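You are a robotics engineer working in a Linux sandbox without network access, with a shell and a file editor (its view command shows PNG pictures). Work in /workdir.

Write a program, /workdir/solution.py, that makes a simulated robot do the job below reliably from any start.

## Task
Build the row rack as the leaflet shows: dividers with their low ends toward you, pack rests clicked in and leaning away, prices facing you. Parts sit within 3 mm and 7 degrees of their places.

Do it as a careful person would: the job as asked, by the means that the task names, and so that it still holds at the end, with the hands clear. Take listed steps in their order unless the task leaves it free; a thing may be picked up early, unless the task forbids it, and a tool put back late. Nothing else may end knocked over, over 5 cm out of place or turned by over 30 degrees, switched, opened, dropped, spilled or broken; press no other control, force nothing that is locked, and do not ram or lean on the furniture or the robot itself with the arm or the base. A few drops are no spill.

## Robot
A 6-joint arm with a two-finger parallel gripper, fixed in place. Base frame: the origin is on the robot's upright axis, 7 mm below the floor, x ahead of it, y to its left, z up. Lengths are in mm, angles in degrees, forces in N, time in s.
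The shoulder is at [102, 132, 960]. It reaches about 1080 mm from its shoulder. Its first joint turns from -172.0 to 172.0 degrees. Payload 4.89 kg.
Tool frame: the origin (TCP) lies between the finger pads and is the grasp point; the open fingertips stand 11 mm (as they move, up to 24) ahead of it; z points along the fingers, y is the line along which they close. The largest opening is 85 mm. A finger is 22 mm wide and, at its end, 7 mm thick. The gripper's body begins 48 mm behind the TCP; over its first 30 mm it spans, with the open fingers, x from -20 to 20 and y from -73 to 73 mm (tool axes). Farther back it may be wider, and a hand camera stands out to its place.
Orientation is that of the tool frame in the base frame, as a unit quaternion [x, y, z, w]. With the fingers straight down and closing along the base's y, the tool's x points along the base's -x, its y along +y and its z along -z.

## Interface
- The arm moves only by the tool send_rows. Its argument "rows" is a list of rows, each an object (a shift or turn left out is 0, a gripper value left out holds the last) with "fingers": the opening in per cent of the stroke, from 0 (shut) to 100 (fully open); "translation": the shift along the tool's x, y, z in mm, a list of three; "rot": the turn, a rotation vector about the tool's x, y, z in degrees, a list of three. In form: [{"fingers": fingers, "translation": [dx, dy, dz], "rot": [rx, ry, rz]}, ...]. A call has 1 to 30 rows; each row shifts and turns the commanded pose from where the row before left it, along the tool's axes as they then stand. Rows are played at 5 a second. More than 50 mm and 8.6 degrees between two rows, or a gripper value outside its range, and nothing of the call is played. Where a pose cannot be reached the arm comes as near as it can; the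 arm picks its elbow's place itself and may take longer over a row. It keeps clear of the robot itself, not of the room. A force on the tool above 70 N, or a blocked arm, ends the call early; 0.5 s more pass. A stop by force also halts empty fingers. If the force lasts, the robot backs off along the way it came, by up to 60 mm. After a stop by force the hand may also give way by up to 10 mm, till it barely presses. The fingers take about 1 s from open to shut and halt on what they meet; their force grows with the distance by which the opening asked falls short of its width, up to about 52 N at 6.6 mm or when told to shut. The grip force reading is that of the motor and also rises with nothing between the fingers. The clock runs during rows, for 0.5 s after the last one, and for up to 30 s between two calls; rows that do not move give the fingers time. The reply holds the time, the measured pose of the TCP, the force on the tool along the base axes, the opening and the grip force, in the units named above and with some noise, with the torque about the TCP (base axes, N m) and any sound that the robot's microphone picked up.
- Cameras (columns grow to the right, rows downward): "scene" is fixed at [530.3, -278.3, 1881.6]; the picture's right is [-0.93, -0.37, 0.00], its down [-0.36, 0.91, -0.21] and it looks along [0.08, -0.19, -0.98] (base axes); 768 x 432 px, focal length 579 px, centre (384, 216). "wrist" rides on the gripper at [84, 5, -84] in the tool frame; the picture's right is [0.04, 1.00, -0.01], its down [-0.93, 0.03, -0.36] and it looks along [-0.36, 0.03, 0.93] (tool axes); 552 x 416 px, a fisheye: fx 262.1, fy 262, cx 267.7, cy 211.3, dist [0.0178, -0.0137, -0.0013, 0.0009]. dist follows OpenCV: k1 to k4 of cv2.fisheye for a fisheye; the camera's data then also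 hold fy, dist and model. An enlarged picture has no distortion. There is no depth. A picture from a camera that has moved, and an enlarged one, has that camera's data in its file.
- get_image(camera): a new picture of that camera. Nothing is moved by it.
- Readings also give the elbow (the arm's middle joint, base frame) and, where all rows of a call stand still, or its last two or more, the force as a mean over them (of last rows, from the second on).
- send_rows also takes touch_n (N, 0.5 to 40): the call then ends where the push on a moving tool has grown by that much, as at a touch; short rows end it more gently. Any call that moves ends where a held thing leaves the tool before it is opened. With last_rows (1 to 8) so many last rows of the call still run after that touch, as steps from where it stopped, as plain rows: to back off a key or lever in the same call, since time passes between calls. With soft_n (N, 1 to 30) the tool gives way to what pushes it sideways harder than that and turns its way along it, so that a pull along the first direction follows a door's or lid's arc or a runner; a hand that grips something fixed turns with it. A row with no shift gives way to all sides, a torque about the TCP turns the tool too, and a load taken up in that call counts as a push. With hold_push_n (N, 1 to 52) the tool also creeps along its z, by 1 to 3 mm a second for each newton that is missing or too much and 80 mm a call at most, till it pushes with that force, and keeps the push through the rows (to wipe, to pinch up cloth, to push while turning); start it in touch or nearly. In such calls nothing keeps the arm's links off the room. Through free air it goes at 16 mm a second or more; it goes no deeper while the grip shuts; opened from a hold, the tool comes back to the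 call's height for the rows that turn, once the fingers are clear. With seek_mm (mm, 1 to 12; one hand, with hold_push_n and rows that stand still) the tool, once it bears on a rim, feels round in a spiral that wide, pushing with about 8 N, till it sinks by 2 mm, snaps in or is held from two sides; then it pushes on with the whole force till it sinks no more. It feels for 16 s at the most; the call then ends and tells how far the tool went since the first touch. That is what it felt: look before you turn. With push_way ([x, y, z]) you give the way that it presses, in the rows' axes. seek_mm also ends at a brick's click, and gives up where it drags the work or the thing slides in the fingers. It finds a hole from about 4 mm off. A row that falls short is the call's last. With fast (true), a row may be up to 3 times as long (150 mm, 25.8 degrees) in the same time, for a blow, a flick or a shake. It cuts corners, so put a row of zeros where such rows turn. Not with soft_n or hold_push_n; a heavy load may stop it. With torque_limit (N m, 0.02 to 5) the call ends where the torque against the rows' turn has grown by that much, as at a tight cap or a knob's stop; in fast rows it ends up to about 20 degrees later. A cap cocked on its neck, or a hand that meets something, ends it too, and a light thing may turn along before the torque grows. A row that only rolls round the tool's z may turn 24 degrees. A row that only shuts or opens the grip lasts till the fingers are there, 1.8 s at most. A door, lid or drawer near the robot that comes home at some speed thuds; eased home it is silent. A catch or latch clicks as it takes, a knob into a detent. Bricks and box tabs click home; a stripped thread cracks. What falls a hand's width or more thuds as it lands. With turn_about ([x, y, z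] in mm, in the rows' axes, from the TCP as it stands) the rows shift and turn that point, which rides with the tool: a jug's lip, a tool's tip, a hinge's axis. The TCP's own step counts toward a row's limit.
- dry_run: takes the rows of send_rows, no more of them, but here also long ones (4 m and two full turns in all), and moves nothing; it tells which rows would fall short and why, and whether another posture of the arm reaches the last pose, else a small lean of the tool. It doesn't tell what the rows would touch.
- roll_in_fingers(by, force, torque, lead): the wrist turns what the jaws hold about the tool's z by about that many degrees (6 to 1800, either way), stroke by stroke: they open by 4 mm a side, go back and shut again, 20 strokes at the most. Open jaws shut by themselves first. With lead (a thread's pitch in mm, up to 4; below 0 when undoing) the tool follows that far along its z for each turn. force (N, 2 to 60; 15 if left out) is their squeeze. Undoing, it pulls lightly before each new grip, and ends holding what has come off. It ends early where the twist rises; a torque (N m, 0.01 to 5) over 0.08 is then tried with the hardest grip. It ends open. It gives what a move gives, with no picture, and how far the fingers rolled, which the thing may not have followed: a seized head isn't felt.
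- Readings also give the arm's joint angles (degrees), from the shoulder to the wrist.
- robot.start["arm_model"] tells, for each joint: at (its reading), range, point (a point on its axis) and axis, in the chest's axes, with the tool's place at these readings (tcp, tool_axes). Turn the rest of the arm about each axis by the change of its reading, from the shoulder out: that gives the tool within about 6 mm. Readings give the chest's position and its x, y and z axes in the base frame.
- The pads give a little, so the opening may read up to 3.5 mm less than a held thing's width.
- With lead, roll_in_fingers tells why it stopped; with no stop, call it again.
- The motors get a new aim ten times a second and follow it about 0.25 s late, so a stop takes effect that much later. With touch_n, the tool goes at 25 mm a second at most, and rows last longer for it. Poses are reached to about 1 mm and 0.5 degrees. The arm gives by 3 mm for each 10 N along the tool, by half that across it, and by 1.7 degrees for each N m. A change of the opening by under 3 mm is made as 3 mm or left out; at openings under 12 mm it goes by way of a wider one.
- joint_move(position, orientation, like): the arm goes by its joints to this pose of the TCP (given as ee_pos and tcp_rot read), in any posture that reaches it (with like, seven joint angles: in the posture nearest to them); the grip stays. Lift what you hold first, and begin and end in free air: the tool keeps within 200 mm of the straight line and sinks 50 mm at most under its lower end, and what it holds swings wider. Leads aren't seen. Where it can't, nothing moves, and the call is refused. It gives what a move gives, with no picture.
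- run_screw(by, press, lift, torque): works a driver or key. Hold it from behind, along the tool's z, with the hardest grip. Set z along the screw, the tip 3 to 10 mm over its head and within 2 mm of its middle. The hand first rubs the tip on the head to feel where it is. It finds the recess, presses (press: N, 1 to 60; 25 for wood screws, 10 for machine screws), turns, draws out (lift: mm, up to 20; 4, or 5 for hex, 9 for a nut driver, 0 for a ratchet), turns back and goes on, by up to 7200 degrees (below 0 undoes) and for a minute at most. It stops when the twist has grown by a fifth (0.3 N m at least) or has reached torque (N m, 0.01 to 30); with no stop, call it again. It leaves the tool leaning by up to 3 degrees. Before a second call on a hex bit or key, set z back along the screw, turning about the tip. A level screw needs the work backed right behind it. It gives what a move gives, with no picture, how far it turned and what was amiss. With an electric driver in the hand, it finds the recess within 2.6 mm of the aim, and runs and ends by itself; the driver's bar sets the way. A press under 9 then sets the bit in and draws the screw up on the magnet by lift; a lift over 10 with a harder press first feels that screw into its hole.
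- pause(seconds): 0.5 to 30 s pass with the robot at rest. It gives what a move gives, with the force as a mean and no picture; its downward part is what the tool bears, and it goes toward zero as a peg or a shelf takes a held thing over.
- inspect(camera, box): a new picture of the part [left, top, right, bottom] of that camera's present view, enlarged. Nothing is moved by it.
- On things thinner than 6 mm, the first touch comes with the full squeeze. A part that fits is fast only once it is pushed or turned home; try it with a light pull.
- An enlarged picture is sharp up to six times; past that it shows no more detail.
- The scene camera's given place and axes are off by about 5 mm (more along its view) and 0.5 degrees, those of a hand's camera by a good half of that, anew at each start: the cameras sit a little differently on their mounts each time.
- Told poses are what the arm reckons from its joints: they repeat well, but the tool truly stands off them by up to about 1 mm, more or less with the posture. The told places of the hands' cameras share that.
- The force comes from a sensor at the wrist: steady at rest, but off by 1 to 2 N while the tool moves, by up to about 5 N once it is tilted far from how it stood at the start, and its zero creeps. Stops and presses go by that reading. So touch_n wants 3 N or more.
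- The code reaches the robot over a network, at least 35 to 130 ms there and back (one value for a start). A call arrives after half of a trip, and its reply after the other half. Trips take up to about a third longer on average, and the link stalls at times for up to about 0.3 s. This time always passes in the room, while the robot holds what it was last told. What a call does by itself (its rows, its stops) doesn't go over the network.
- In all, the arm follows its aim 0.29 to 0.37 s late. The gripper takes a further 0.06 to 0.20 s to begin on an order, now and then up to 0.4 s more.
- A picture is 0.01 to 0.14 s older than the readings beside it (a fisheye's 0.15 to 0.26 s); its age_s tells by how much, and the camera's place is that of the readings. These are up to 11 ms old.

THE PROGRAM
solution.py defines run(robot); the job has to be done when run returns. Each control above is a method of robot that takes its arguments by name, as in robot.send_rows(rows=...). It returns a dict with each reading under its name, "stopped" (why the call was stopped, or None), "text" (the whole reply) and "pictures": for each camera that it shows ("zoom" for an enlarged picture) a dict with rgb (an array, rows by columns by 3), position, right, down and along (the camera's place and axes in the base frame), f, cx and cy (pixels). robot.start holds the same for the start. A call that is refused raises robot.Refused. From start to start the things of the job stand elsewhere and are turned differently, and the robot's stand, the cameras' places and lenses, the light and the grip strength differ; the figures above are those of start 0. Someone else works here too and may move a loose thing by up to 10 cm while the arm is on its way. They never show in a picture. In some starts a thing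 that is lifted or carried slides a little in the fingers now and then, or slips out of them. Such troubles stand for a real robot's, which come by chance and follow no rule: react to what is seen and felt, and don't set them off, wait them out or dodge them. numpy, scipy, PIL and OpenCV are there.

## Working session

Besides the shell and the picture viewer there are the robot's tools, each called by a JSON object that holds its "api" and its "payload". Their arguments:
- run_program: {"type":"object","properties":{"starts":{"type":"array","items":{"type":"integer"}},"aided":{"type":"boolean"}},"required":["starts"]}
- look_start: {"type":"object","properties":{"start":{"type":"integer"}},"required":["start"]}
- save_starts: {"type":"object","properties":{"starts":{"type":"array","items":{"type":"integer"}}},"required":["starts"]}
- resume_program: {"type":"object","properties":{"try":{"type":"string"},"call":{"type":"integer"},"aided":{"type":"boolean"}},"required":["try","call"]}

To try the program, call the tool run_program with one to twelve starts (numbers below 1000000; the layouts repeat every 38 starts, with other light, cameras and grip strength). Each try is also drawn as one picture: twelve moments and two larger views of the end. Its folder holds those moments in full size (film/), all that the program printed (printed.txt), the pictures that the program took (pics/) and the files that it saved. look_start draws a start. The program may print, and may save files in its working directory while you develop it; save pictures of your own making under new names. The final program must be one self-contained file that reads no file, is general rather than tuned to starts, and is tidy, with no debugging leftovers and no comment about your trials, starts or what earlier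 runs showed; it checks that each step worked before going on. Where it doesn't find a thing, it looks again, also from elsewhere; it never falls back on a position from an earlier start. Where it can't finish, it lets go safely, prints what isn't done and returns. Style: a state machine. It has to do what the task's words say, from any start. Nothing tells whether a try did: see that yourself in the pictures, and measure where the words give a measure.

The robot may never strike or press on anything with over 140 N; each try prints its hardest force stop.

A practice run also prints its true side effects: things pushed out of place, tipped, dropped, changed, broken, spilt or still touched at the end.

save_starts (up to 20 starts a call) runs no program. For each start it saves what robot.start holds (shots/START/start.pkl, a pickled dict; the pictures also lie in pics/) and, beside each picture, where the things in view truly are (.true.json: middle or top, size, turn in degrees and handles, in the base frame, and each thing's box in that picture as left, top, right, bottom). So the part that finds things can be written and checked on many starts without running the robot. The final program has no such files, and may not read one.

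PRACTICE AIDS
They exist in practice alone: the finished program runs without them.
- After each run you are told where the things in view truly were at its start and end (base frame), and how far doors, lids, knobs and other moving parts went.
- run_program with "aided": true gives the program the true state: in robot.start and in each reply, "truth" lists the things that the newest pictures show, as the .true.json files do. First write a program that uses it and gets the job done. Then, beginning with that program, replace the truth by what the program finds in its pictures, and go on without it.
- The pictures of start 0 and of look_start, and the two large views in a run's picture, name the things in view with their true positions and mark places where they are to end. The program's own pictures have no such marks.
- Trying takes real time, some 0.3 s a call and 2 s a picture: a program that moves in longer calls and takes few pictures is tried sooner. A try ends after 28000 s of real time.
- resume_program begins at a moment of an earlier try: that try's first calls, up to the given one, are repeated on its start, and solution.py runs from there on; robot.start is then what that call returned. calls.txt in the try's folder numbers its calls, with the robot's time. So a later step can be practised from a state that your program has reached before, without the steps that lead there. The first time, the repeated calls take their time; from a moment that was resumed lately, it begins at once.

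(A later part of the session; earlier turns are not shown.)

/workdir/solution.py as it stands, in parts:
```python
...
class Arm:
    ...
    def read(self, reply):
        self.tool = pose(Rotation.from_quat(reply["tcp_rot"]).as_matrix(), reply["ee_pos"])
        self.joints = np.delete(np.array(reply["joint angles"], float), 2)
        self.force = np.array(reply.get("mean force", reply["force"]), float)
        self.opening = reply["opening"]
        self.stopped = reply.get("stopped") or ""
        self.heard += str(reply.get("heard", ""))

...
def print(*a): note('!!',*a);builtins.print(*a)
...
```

View /tmp/m.png

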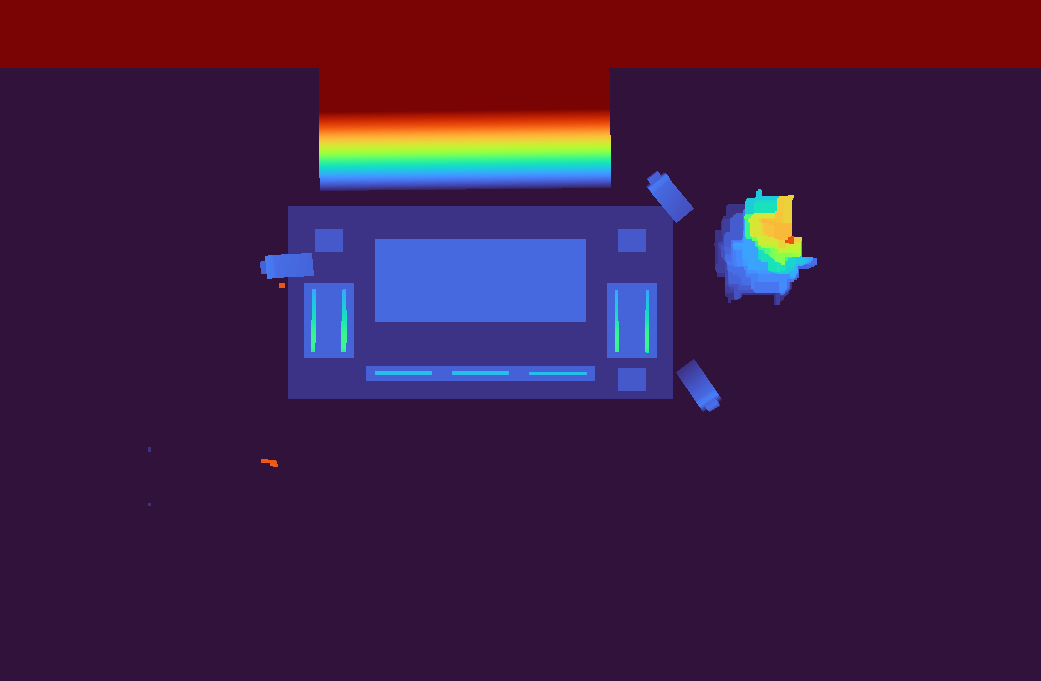

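```bash
cd /workdir && cat src/67_track.py
```

```text
# --------------------------------------------------------------------------- keeping track of things

def views_of(mover, eyes, points, distance, margin, count, **wishes):
    """Wrist pictures of some points from several sides."""
    views = []
    for _ in range(count):
        mover.look_at((points.min(axis=0) + points.max(axis=0)) / 2, distance, views, **wishes)
        views.append(eyes.zoom("wrist", points, margin))
    return views


def track_host(views, mover, host, radius, least=0.45):
    """Updates the pose of the base or the board, and of what is fitted; tells whether it was seen within a radius."""
    world, white = mover.world, host is mover.world.base
    others = world.things(host) + ([Thing(mover.load.shape, mover.arm.tool @ mover.load.T)] if mover.load else [])
    turned = np.array([host.T @ turn(Z * yaw) for yaw in 1.5 * np.arange(-(radius // 6), radius // 6 + 1)])
    guesses = [guess for off in disc(radius, 24) for guess in search(
        views, host.shape, anything, shift(*off) @ turned, disc(min(radius, 17), 2.5), 2.5, others, 2, 180)]
    guesses = sorted(guesses, key=lambda guess: -guess[0])[:6]
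    fits = [refine(views, host.shape, T, (3, 3, 0.05, 0.02, 0.02, 1), (3, 2, 1.5, 1, 0.7), others, white)
            for T in (host.T, *(T for _, T in guesses))]
    scores = [support(views, host.shape, T, others, white) for T in fits]
    if white and len(views) > 1:   # one end of the base may have got onto something, or off it
        start = fits[np.argmax(scores)]
        tilted = refine(views, host.shape, start, (3, 3, 3, 2, 2, 1), (8, 6, 4, 3, 2, 1.5, 1, 0.7), others, white)
        score = support(views, host.shape, tilted, others, white)
        if score > max(*scores, 0.5) + 0.2:
            fits, scores = [tilted], [score]
    if max(scores) < least:
        return False
    clearly_moved = max(scores) > scores[0] + 0.06   # a picture may show none of the edges that fix it lengthwise
    world.move(host, fits[np.argmax(scores) if clearly_moved else 0])
    return True


def find_hosts(mover, eyes):
    """Finds the board and the base anew after one of them has been moved."""
    world = mover.world
    views = views_of(mover, eyes, world.base.corners, 360, 120, 3)
    for host in (world.board, world.base):
        if not (track_host(views, mover, host, 12, 0.78) or track_host(views, mover, host, 120)):
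            raise Lost("the base is no longer to be seen")


def nearby_guesses(views, world, part, T):
    """The likeliest poses of a part near one, or near its look-alikes."""
    middle, guesses = apply(T, part.shape.middle), [T]
    offsets = np.vstack([disc(16, 2) + Z * rise for rise in (-6, -3, 0, 3, 6)])
    for start in T @ part.kind.look_alikes:
        poses = [turn_about(rotvec, middle) @ start for rotvec in grid((-8, 0, 8), (-8, 0, 8), range(-12, 13, 4))]
        guesses += [T for _, T in search(views, part.shape, part.likeness, poses, offsets, 2, world.things(part), 3)]
    return guesses


def look_closely(mover, eyes, part, guess):
    """Matches a part to pictures from near by, about where it is guessed to be."""
    facing = None if part.kind.name == "pack rest" else -guess[:3, 1]
    views = views_of(mover, eyes, apply(guess, part.shape.corners), 200, 35, 3, facing=facing, but=part)
    return best_match(views, mover.world, part, nearby_guesses(views, mover.world, part, guess))


def tumbled_guesses(views, world, part, spot):
    """The likeliest poses of a part that stands or leans near a spot, in any way."""
    poses = [pose(rotation) @ shift(*-part.shape.middle) for rotation in Rotation.random(3000, 1).as_matrix()]
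    poses += [turn(Z * yaw) @ shift(*-part.shape.middle) for yaw in range(0, 360, 8)]
    spots = np.vstack([spot + disc(30, 5) + Z * rise for rise in range(-24, 9, 8)])
    return [T for _, T in search(clearest(views, spot, 3), part.shape, part.likeness, poses, spots, 5,
                                 world.things(part), 12, 36)]


def candidates(world, part, reliefs, area):
    """The likeliest poses of a lost part in wide pictures of an area."""
    views, chosen = [relief.view for relief in reliefs], []
    raised = unexplained(world, np.vstack([relief.points for relief in reliefs]))
    raised = raised[KDTree(area[:, :2]).query(raised[:, :2])[0] < 100]
    if part.last_spot is not None:   # what stood about while the part was seen elsewhere is something else
        raised = raised[KDTree(world.clutter).query(raised)[0] > 8]
    guesses = [[T] for T in lying_guesses(views, world, part, area, [0])]
    guesses += [tumbled_guesses(views, world, part, spot) for spot in likely_spots(views, world, part, raised, 3)]
    for match in sorted((best_match(views, world, part, some) for some in guesses), key=lambda match: -match.score):
        corners = apply(match.T, part.shape.corners)
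        if match.score > 0.7 * SEEN and all(part.shape.distance(apply(inverse(T), corners)).max() > 4 for T in chosen):
            chosen.append(match.T)
    return chosen[:4]


def candidates_near(mover, eyes, part, spot):
    spot, reliefs = mover.world.ground(spot[None])[0], []
    for _ in range(3):
        mover.look_at(spot, 300, [relief.view for relief in reliefs], like=from_above(mover.world, spot, 300, 0))
        reliefs.append(relief_round(mover, eyes, spot))
    return candidates(mover.world, part, reliefs, spot + disc(170, 3))


def candidates_anywhere(mover, eyes, part):
    table = apply(mover.world.board.T, grid(*(np.arange(low, high, 3) for low, high in zip(*TABLE)), [TABLE_TOP]))
    table = table[~mover.world.leaflet.hides(eyes.scene_camera[:3, 3], table)]
    return candidates(mover.world, part, overviews(mover, eyes, 5 * part.tries), table)
```

```bash
cd /workdir && ls && wc -l src/*.py && cat src/66_clutter.py && cat src/67_track.py
```

```text
dev
lay.py
mont.py
ortho_all.py
pics
pics.bin
runs
shots
solution.py
src
start0
trace.txt
   237 src/10_geom.py
   196 src/20_arm.py
   292 src/30_vision.py
   178 src/40_kit.py
   235 src/50_world.py
   123 src/60_survey.py
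   217 src/65_find.py
    52 src/66_clutter.py
   100 src/67_track.py
   145 src/70_plan.py
   169 src/80_handle.py
   178 src/85_room.py
   279 src/90_job.py
  2401 total


# --------------------------------------------------------------------------- what else stands on the table

def neighbours(points, among, radius):
    return KDTree(among).query_ball_point(points, radius, return_length=True)


def triangulate(world, first, *others):
    """Points over the table, at the heights at which a picture's detail agrees with pictures from a little apart."""
    def blur(image, sigma):
        return cv2.GaussianBlur(image, (0, 0), sigma)

    heights = world.on_board(0, 0, TABLE_TOP)[2, 3] + np.arange(-12, 180, 3)
    detail, *beside = (blur(view.tone, 1.0) - blur(view.tone, 3.0) for view in (first, *others))
    square, size = np.float32(first.centre + block(0, 0, 100, 100, [0])[:, :2]), tuple(first.size.tolist())
    best, least, rival, below = np.full((4, *size[::-1]), np.inf, np.float32)
    recent = collections.deque()
    for height in heights:
        cost = 0
        for view, image in zip(others, beside):
            warp = cv2.getPerspectiveTransform(np.float32(view.project(onto_level(first, square, height))), square)
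            cost += cv2.transform(np.square(cv2.warpPerspective(image, warp, size) - detail), np.ones((1, 3)))
        cost = blur(cost, 2)
        recent.append(cost)
        if len(recent) > 6:   # the best height's rival is the best of those that are six steps or more off it
            below = np.minimum(below, recent.popleft())
        rival = np.where(cost < least, below, np.where(height - best > 17, np.minimum(rival, cost), rival))
        best[cost < least], least = height, np.minimum(least, cost)
    sure = (least < 0.4 * blur(dot(detail, detail), 2)) & (rival > 2.2 * least + 0.008)
    slope = cv2.morphologyEx(blur(first.tone, 1.0), cv2.MORPH_GRADIENT, np.ones((3, 3))).sum(axis=2)
    sure &= slope > 0.7 * cv2.dilate(slope, np.ones((17, 17)))   # only the edge itself that made the match
    points = onto_level(first, np.argwhere(sure)[:, ::-1], best[sure, None])
    return points[first.shows(points) & (neighbours(points, points, 7) > 9)]


def unexplained(world, points):
    """The points that stand proud of all known things."""
    return points[Terrain(world.board.T, TABLE_TOP * world.scale, world.things()).above(points, BODY_LEVEL) > 7]


def clutter_in(world, reliefs):
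    """Points on unknown things: those that reliefs agree on or few show against the bare table, and any near them."""
    reliefs = [Relief(view, unexplained(world, points)) for view, points in reliefs]
    points = np.vstack([some for _, some in reliefs])
    agreeing = sum(neighbours(points, some, 9) > 2 for _, some in reliefs)
    showing = sum(view.shows(points) for view, _ in reliefs)
    bare = np.concatenate([view.shows(5 * some - 4 * view.eye, world.things()) for view, some in reliefs])
    real = (agreeing > 1 + (showing > 6)) | (bare & (showing < 3))
    for _ in range(3):
        real = neighbours(points, points[real], 18) > 0
    return points[real]


# --------------------------------------------------------------------------- keeping track of things

def views_of(mover, eyes, points, distance, margin, count, **wishes):
    """Wrist pictures of some points from several sides."""
    views = []
    for _ in range(count):
        mover.look_at((points.min(axis=0) + points.max(axis=0)) / 2, distance, views, **wishes)
        views.append(eyes.zoom("wrist", points, margin))
    return views


def track_host(views, mover, host, radius, least=0.45):
    """Updates the pose of the base or the board, and of what is fitted; tells whether it was seen within a radius."""
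    world, white = mover.world, host is mover.world.base
    others = world.things(host) + ([Thing(mover.load.shape, mover.arm.tool @ mover.load.T)] if mover.load else [])
    turned = np.array([host.T @ turn(Z * yaw) for yaw in 1.5 * np.arange(-(radius // 6), radius // 6 + 1)])
    guesses = [guess for off in disc(radius, 24) for guess in search(
        views, host.shape, anything, shift(*off) @ turned, disc(min(radius, 17), 2.5), 2.5, others, 2, 180)]
    guesses = sorted(guesses, key=lambda guess: -guess[0])[:6]
    fits = [refine(views, host.shape, T, (3, 3, 0.05, 0.02, 0.02, 1), (3, 2, 1.5, 1, 0.7), others, white)
            for T in (host.T, *(T for _, T in guesses))]
    scores = [support(views, host.shape, T, others, white) for T in fits]
    if white and len(views) > 1:   # one end of the base may have got onto something, or off it
        start = fits[np.argmax(scores)]
        tilted = refine(views, host.shape, start, (3, 3, 3, 2, 2, 1), (8, 6, 4, 3, 2, 1.5, 1, 0.7), others, white)
        score = support(views, host.shape, tilted, others, white)
        if score > max(*scores, 0.5) + 0.2:
            fits, scores = [tilted], [score]
    if max(scores) < least:
        return False
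    clearly_moved = max(scores) > scores[0] + 0.06   # a picture may show none of the edges that fix it lengthwise
    world.move(host, fits[np.argmax(scores) if clearly_moved else 0])
    return True


def find_hosts(mover, eyes):
    """Finds the board and the base anew after one of them has been moved."""
    world = mover.world
    views = views_of(mover, eyes, world.base.corners, 360, 120, 3)
    for host in (world.board, world.base):
        if not (track_host(views, mover, host, 12, 0.78) or track_host(views, mover, host, 120)):
            raise Lost("the base is no longer to be seen")


def nearby_guesses(views, world, part, T):
    """The likeliest poses of a part near one, or near its look-alikes."""
    middle, guesses = apply(T, part.shape.middle), [T]
    offsets = np.vstack([disc(16, 2) + Z * rise for rise in (-6, -3, 0, 3, 6)])
    for start in T @ part.kind.look_alikes:
        poses = [turn_about(rotvec, middle) @ start for rotvec in grid((-8, 0, 8), (-8, 0, 8), range(-12, 13, 4))]
        guesses += [T for _, T in search(views, part.shape, part.likeness, poses, offsets, 2, world.things(part), 3)]
    return guesses


def look_closely(mover, eyes, part, guess):
    """Matches a part to pictures from near by, about where it is guessed to be."""
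    facing = None if part.kind.name == "pack rest" else -guess[:3, 1]
    views = views_of(mover, eyes, apply(guess, part.shape.corners), 200, 35, 3, facing=facing, but=part)
    return best_match(views, mover.world, part, nearby_guesses(views, mover.world, part, guess))


def tumbled_guesses(views, world, part, spot):
    """The likeliest poses of a part that stands or leans near a spot, in any way."""
    poses = [pose(rotation) @ shift(*-part.shape.middle) for rotation in Rotation.random(3000, 1).as_matrix()]
    poses += [turn(Z * yaw) @ shift(*-part.shape.middle) for yaw in range(0, 360, 8)]
    spots = np.vstack([spot + disc(30, 5) + Z * rise for rise in range(-24, 9, 8)])
    return [T for _, T in search(clearest(views, spot, 3), part.shape, part.likeness, poses, spots, 5,
                                 world.things(part), 12, 36)]


def candidates(world, part, reliefs, area):
    """The likeliest poses of a lost part in wide pictures of an area."""
    views, chosen = [relief.view for relief in reliefs], []
    raised = unexplained(world, np.vstack([relief.points for relief in reliefs]))
    raised = raised[KDTree(area[:, :2]).query(raised[:, :2])[0] < 100]
    if part.last_spot is not None:   # what stood about while the part was seen elsewhere is something else
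        raised = raised[KDTree(world.clutter).query(raised)[0] > 8]
    guesses = [[T] for T in lying_guesses(views, world, part, area, [0])]
    guesses += [tumbled_guesses(views, world, part, spot) for spot in likely_spots(views, world, part, raised, 3)]
    for match in sorted((best_match(views, world, part, some) for some in guesses), key=lambda match: -match.score):
        corners = apply(match.T, part.shape.corners)
        if match.score > 0.7 * SEEN and all(part.shape.distance(apply(inverse(T), corners)).max() > 4 for T in chosen):
            chosen.append(match.T)
    return chosen[:4]


def candidates_near(mover, eyes, part, spot):
    spot, reliefs = mover.world.ground(spot[None])[0], []
    for _ in range(3):
        mover.look_at(spot, 300, [relief.view for relief in reliefs], like=from_above(mover.world, spot, 300, 0))
        reliefs.append(relief_round(mover, eyes, spot))
    return candidates(mover.world, part, reliefs, spot + disc(170, 3))


def candidates_anywhere(mover, eyes, part):
    table = apply(mover.world.board.T, grid(*(np.arange(low, high, 3) for low, high in zip(*TABLE)), [TABLE_TOP]))
    table = table[~mover.world.leaflet.hides(eyes.scene_camera[:3, 3], table)]
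    return candidates(mover.world, part, overviews(mover, eyes, 5 * part.tries), table)
```

```bash
cd /workdir && cat src/90_job.py
```

```text
# --------------------------------------------------------------------------- the job, as a state machine

MOST_ROUNDS = 3          # of looking for the kit, and of checking the finished rack
MOST_MISSES = 4          # mishaps with a part in the hand, after which it is put aside
MOST_SHOVES = 5          # of one part
MOST_TRIES = 30          # takes and mishaps after which a part is given up
MOST_MISHAPS = 40        # mishaps in all, after which the job is given up
TOLERANCE = (2.6, 5.5)   # how far off its home, in mm and degrees, a part may be seen


class State(enum.Enum):
    SURVEY = enum.auto()     # find the base and the board, calibrate the cameras
    STOCK = enum.auto()      # read the leaflet, find the parts, map what else stands about
    CHOOSE = enum.auto()     # name the next part
    LOCATE = enum.auto()     # measure where it is
    SEARCH = enum.auto()     # look for it if it isn't where it was
    JUDGE = enum.auto()      # tell whether it sits in a home of its
    PLAN = enum.auto()       # choose a grip and a place, or a drag
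    DRAG = enum.auto()       # slide it to where it can be taken
    SHOVE = enum.auto()      # push it off what it leans on
    SLIDE = enum.auto()      # slide the base out of its way, or back again
    TAKE = enum.auto()       # lift it
    PUT = enum.auto()        # set it into its home, or down on its way there
    RETHINK = enum.auto()    # after a failed put: measure the grip anew and choose a place anew
    ASIDE = enum.auto()      # where that doesn't help: put it on the table
    WITHDRAW = enum.auto()   # where the arm finds no way: draw back by feel
    INSPECT = enum.auto()    # check the whole rack
    FINISH = enum.auto()     # tell what isn't done, empty the hand and draw it back
    DONE = enum.auto()


def sits_in(part, T, home, leeway=1.0):
    """Whether a part seen at pose T is in a home; it can't truly be lower than the home's floor."""
    off = shift(*-part.shape.middle) @ inverse(home.T) @ T @ shift(*part.shape.middle)
    off[2, 3] = max(off[2, 3], off[2, 3] / 3)
    return np.all(np.divide(gap(np.eye(4), off), TOLERANCE) < leeway)


class Builder:
    """Each state is the method of its name, which gives the next state or raises Trouble."""

    def __init__(self, robot):
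        self.arm = Arm(robot)
        self.eyes = Eyes(robot, self.arm)
        self.mover = Mover(self.arm, self.eyes)
        self.world = self.part = self.match = self.hop = self.track = self.push = None
        self.failed_looks = self.misses = self.mishaps = self.inspections = 0
        self.views = []
        self.slides = []   # the poses on the board that the base is yet to be slid to, the next one last

    def run(self):
        state = State.SURVEY
        while state is not State.DONE:
            try:
                state = getattr(self, state.name.lower())()
            except Trouble as trouble:
                print(f"{state.name}: {trouble}")
                state = self.after(state, trouble)

    def after(self, state, trouble):
        """The state to go on with after a trouble."""
        if state in (State.SURVEY, State.STOCK):
            self.failed_looks += 1
            return State.SURVEY if self.failed_looks < MOST_ROUNDS else State.FINISH
        if state in (State.INSPECT, State.FINISH):
            return State(state.value + 1)
        self.mishaps, self.failed_looks = self.mishaps + 1, self.failed_looks + isinstance(trouble, Lost)
        if self.mishaps > MOST_MISHAPS or self.failed_looks > 2 * MOST_ROUNDS:
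            return State.FINISH
        if state is State.SLIDE:
            return State.CHOOSE
        part = self.part
        part.tries, self.misses = part.tries + 1, self.misses + 1
        if isinstance(trouble, Blocked):   # what was mapped right beside the part may be the part itself
            off = part.shape.distance(apply(inverse(part.T), self.world.clutter))
            self.world.clutter, part.blocked = self.world.clutter[off > 20], part.blocked + 1
        if isinstance(trouble, Dropped) and self.mover.load:
            part.T, part.last_spot, self.mover.load = None, self.arm.tool[:3, 3], None
            part.haunts = [T for T in (self.match.T, self.hop.place.T) if np.hypot(*(T - self.arm.tool)[:2, 3]) < 70]
        return State.WITHDRAW if isinstance(trouble, Stuck) and state is not State.WITHDRAW else self.go_on()

    def go_on(self):
        if not self.mover.load:
            return State.CHOOSE
        if self.misses <= MOST_MISSES:
            return State.RETHINK
        return State.ASIDE if self.misses <= 2 * MOST_MISSES else State.FINISH

    def survey(self):
        self.mover.park()
        self.world, self.views = survey(self.mover, self.eyes, 25 * self.failed_looks)
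        return State.STOCK

    def stock(self):
        world, reliefs = self.world, overviews(self.mover, self.eyes, 25 * self.failed_looks)
        from_wrist = [relief.view for relief in reliefs]
        views = [*self.views[1:], *from_wrist, *scene_tiles(self.mover, self.eyes)]
        place_leaflet(world, views)
        world.parts = kit_parts(world, self.arm, read_leaflet(world, views), backdrops(world, from_wrist))
        take_stock(views, world, np.vstack([relief.points for relief in reliefs]))
        world.clutter = clutter_in(world, reliefs)
        return State.CHOOSE

    def choose(self):
        left = [part for part in self.world.parts if not part.home and part.tries < MOST_TRIES and part.blocked < 5]
        steps = [part.kind for part in left]
        left.sort(key=lambda part: (part.blocked > 2, steps.index(part.kind), part.blocked > 1))
        self.part = left[0] if left else None
        if self.part:
            return State.LOCATE
        if self.slides and all(part.home for part in self.world.parts):
            return State.SLIDE
        return State.INSPECT if self.inspections < MOST_ROUNDS else State.FINISH

    def locate(self):
        part, self.match = self.part, Match()
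        if part.T is not None:
            part.last_spot, part.haunts = part.middle, [part.T]
        return State.JUDGE if self.check(part.haunts) > SURE else State.SEARCH

    def check(self, guesses):
        """Looks closely at guessed poses till the part is surely found; gives the best score so far."""
        for guess in guesses:
            if self.match.score <= SURE:
                self.match = best_of([self.match, look_closely(self.mover, self.eyes, self.part, guess)])
        return self.match.score

    def search(self):
        mover, eyes, part = self.mover, self.eyes, self.part
        part.T, part.price_seen = None, False
        if part.last_spot is not None and self.check(candidates_near(mover, eyes, part, part.last_spot)) > SEEN:
            return State.JUDGE
        if self.check(candidates_anywhere(mover, eyes, part)) > SEEN:
            return State.JUDGE
        part.tries += MOST_TRIES // 2
        raise Trouble(f"a {part.kind.name} is nowhere to be seen")

    def judge(self):
        part, world, views = self.part, self.world, self.match.views
        part.T = self.match.T
        world.clutter = unexplained(world, world.clutter)
        if part.kind.name != "pack rest" and part.kind.lies(part.T):
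            lying = world.terrain(but=part).settled(part.kind, part.T)
            part.T = lying if np.all(np.less(gap(lying, part.T), (3, 5))) else part.T
        if part.kind.name == "fence":
            turn_by_price(views, world, part)
        home = min(part.homes, key=lambda place: gap(place.T, part.T)[0])
        near_home = gap(home.T, part.T)[0] < 15
        if near_home and track_host(views, self.mover, world.base, 12) and sits_in(part, part.T, home):
            if part.kind.name == "fence" and not part.price_seen:
                raise Trouble("the price on the fence is not to be seen")
            if part.kind.name != "pack rest" or part.fast:
                part.home = home
        return State.CHOOSE if part.home else State.PLAN

    def plan(self):
        part, world = self.part, self.world
        self.hop = plan_hop(self.arm, world, part)
        if self.hop.cost > AWKWARD and part.kind.lies(part.T):
            if not self.slides and hemmed_in(world, part):
                self.slides = [inverse(world.board.T) @ world.base.T @ shift(y=back) for back in (0, SLIDE_BACK)]
                return State.SLIDE
            self.track = plan_drag(self.mover, part, self.hop.cost - 20)
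            if self.track is not None:
                self.push = plan_shove(self.arm, world, part, self.track)
                return State.SHOVE if self.push and part.shoves < MOST_SHOVES else State.DRAG
        if self.hop.place is None:
            raise Blocked(f"there is no way to take the {part.kind.name} home")
        return State.TAKE

    def drag(self):
        drag(self.mover, self.track)
        self.expect(self.track[-1] @ inverse(self.track[0]))
        self.part.drag_aims.append(self.part.T)
        return State.CHOOSE

    def shove(self):
        self.part.shoves += 1
        self.expect(push_along(self.mover, self.push, 6))
        return State.CHOOSE

    def expect(self, motion):
        """Notes where the part should lie once it has been slid by a motion."""
        part = self.part
        part.T = self.world.terrain(but=part).settled(part.kind, shift(z=20) @ motion @ part.T)
        part.tries += 1

    def slide(self):
        distance = (inverse(self.world.base.T) @ self.world.board.T @ self.slides.pop())[1, 3]
        if abs(distance) > 8:
            slide_base(self.mover, distance)
            find_hosts(self.mover, self.eyes)
        return State.CHOOSE

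    def take(self):
        part, (_, tool, grip, _) = self.part, self.hop
        part.tries += 1
        self.arm.bad_poses.append(tool)
        self.mover.travel([shift(*HOVER * way_out(tool)) @ tool], part.kind.widths[grip] + CLEARANCE)
        if not still_there(self.eyes.zoom("wrist", part.corners), self.world, part):
            raise Trouble(f"the {part.kind.name} is no longer where it was")
        try:
            take(self.mover, part, tool, grip)
        except Trouble:
            if not self.mover.load:
                let_go(self.mover, part)
            raise
        self.arm.bad_poses.pop()
        part.drag_aims, self.misses = [], 0
        return State.PUT

    def put(self):
        arm, mover, part, place = self.arm, self.mover, self.part, self.hop.place
        bring_over(mover, self.eyes, part, place)
        free, arm.heard = arm.force, ""
        if not lower(mover, place):
            arm.ease(free)
            if lift(arm, free):
                arm.nudge(20 * Z, 10)
                arm.settle_aim()
            else:
                let_go(mover, part)
            raise Trouble(f"the {part.kind.name} did not go in")
        clicked = part.kind.name == "pack rest" and place in part.homes and click_in(arm, place, free)
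        arm.ease(free)
        let_go(mover, part)
        part.fast = clicked and arm.heard.rfind("pop") <= arm.heard.rfind("snap")
        return State.CHOOSE

    def rethink(self):
        part, grip, grips = self.part, self.hop.grip, self.part.kind.grips
        self.arm.bad_poses.append(self.hop.place.T @ grips[grip])
        if self.misses > 1:
            find_hosts(self.mover, self.eyes)
        show_load(self.mover, self.eyes, part)
        off = [sum(gap(inverse(self.mover.load.T), T)) for T in grips]
        grip = np.argmin(off) if off[grip] > 20 else grip
        place = ways_home(self.arm, self.world, part, np.where(np.arange(len(grips)) == grip, 0, np.inf))[1][grip]
        if place is None:
            return State.ASIDE
        self.hop = self.hop._replace(grip=grip, place=place)
        return State.PUT

    def aside(self):
        set_aside(self.mover, self.part, self.hop.tool)
        return State.CHOOSE

    def withdraw(self):
        arm, rise = self.arm, np.clip(self.world.board.T[2, 3] + 180 - self.arm.tool[2, 3], 0, 50)
        arm.nudge(rise * Z + (70 - rise) * unit((arm.kinematics.origin - arm.tool[:3, 3]) * (1, 1, 0)), touch_n=8)
        self.mover.park()
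        return self.go_on()

    def inspect(self):
        world, self.inspections = self.world, self.inspections + 1
        views = views_of(self.mover, self.eyes, world.base.corners, 330, 50, 3)
        if not track_host(views, self.mover, world.base, 12):
            find_hosts(self.mover, self.eyes)
        fitted = [part for part in world.parts if part.home]
        for part in fitted:
            match = best_match(views, world, part, [part.T @ turn(X * lean) for lean in (-3, 0, 3)])
            if match.score < SEEN or not sits_in(part, match.T, part.home, 1.4):
                part.home = None
        return State.FINISH if all(part.home for part in fitted) else State.CHOOSE

    def finish(self):
        parts = self.world.parts if self.world else []
        missing = [part.kind.name for part in parts if not part.home] if parts else ["any part"]
        print("Not fitted: " + ", ".join(missing) if missing else "The rack is built.")
        if self.mover.load:
            self.aside()
        self.mover.park()
        return State.DONE


def run(robot):
    Builder(robot).run()
```

```bash
cd /workdir && cat src/*.py > solution.py && python -c "import ast;ast.parse(open('solution.py').read());print('ok')" && awk 'length>120{print FILENAME": "FNR}' src/*.py; diff -r src dev/src054
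```

```text
ok
diff -r src/50_world.py dev/src054/50_world.py
164,167d163
<     def approachable(self, goals, hand, terrain):
<         """Over which poses there is room for a way to end."""
<         return np.any([self.airy(shift(z=lift) @ goals, hand, terrain, 10, 0) for lift in LIFTS], axis=0)
< 
diff -r src/65_find.py dev/src054/65_find.py
44,52d43
< def fit_sheet(views, T, size):
<     """How well the pictures bear out the leaflet's sheet near a pose and a size, and those two made exact."""
<     sheet, cameras = leaflet_shape(LEAFLET_SIZE[0], size, 2), [view.camera for view in views]
<     x = fit(views, sheet, lambda v: (T @ twist(v) @ np.diag([*[1 + v[6]] * 3, 1]), cameras),
<             (10, 10, 10, 0.3, 0.3, 0.3, 0.03), (20, 16, 12, 9, 6, 4, 3), white=True)
<     exact, size = T @ twist(x), size * (1 + x[6])
<     return support(views, leaflet_shape(LEAFLET_SIZE[0], size, 2), exact, white=True, slack=2), exact, size
< 
< 
63,65c54,57
<     fits = [fit_sheet(views, shift(*back * world.board.T[:3, 1]) @ T, size) for back in (-10, 5, 20, 35)]
<     _, T, size = max(fits, key=lambda sheet: sheet[0])
<     world.leaflet = Thing(leaflet_shape(LEAFLET_SIZE[0], size), T)
---
>     sheet, cameras = leaflet_shape(LEAFLET_SIZE[0], size, 2), [view.camera for view in views]
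>     x = fit(views, sheet, lambda v: (T @ twist(v) @ np.diag([*[1 + v[6]] * 3, 1]), cameras),
>             (10, 10, 10, 0.3, 0.3, 0.3, 0.03), (20, 16, 12, 9, 6, 4, 3), white=True)
>     world.leaflet = Thing(leaflet_shape(LEAFLET_SIZE[0], size * (1 + x[6])), T @ twist(x))
diff -r src/85_room.py dev/src054/85_room.py
36c36
< def drags(mover, part):
---
> def drags(arm, world, part):
42c42
<     arm, world, kind, terrain = mover.arm, mover.world, part.kind, mover.world.terrain(but=part)
---
>     kind, terrain = part.kind, world.terrain(but=part)
47,48c47
<     tools = tools[can_press(arm, terrain, tools) & can_press(arm, terrain, shift(z=HOVER + 20) @ tools)
<                   & mover.approachable(shift(z=HOVER) @ tools, arm.hand(DRAG_OPENING, STROKE), terrain)]
---
>     tools = tools[can_press(arm, terrain, tools) & can_press(arm, terrain, shift(z=HOVER + 20) @ tools)]
73c72
< def plan_drag(mover, part, to_beat):
---
> def plan_drag(arm, world, part, to_beat):
75,77c74,76
<     arm, terrain, best = mover.arm, mover.world.terrain(but=part), None
<     onward = ways_home(arm, mover.world, part, np.full(len(part.kind.grips), 1e6))[0]
<     for effort, T, track in drags(mover, part):
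---
>     terrain, best = world.terrain(but=part), None
>     onward = ways_home(arm, world, part, np.full(len(part.kind.grips), 1e6))[0]
>     for effort, T, track in drags(arm, world, part):
diff -r src/90_job.py dev/src054/90_job.py
165c165
<             self.track = plan_drag(self.mover, part, self.hop.cost - 20)
---
>             self.track = plan_drag(self.arm, world, part, self.hop.cost - 20)
```

{"api": "run_program", "payload": {"starts": [228027]}}

```text
start 228027: the program ran to its end; ended at 1096 s after 707 calls; force stops 0; side effects: none; picture: runs/058_start228027/film.png
truly, at the start (base frame, mm): row divider middle [685.0, 392.0, 779.0], turned 172.0 degrees; row divider middle [678.0, 345.0, 779.0], turned 172.0 degrees; row divider middle [624.0, -70.0, 779.0], turned 172.0 degrees; row divider middle [617.0, -118.0, 779.0], turned 172.0 degrees; price fence middle [571.0, 148.0, 765.0], turned 82.0 degrees; price fence middle [586.0, 266.0, 765.0], turned 82.0 degrees; price fence middle [555.0, 30.0, 765.0], turned 82.0 degrees; pack rest middle [773.0, 319.0, 753.0], turned -145.0 degrees; pack rest middle [684.0, -186.0, 739.0], turned 85.0 degrees; pack rest middle [493.0, -163.0, 739.0], turned 45.0 degrees; yellow t-shirt middle [734.0, -330.0, 769.0], its own corners (two of the hem, then the upper outer ends) [[652.0, -309.0, 733.0], [744.0, -303.0, 733.0], [737.0, -432.0, 733.0], [686.0, -248.0, 733.0]], the middle of its top edge [812.0, -409.0, 739.0], 17% lying open
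truly, at the end (base frame, mm): row divider middle [735.0, 278.0, 782.0], turned -7.0 degrees; row divider middle [722.0, 178.0, 782.0], turned -7.0 degrees; row divider middle [697.0, -24.0, 782.0], turned -7.0 degrees; row divider middle [709.0, 78.0, 782.0], turned -7.0 degrees; price fence middle [675.0, 235.0, 769.0], turned -97.0 degrees; price fence middle [661.0, 135.0, 769.0], turned -97.0 degrees; price fence middle [648.0, 35.0, 769.0], turned -97.0 degrees; pack rest middle [744.0, 226.0, 787.0], turned -97.0 degrees; pack rest middle [718.0, 26.0, 787.0], turned -97.0 degrees; pack rest middle [731.0, 126.0, 787.0], turned -97.0 degrees; row rack parts board middle [679.0, 133.0, 744.0], turned -97.0 degrees
The rack is built.
```

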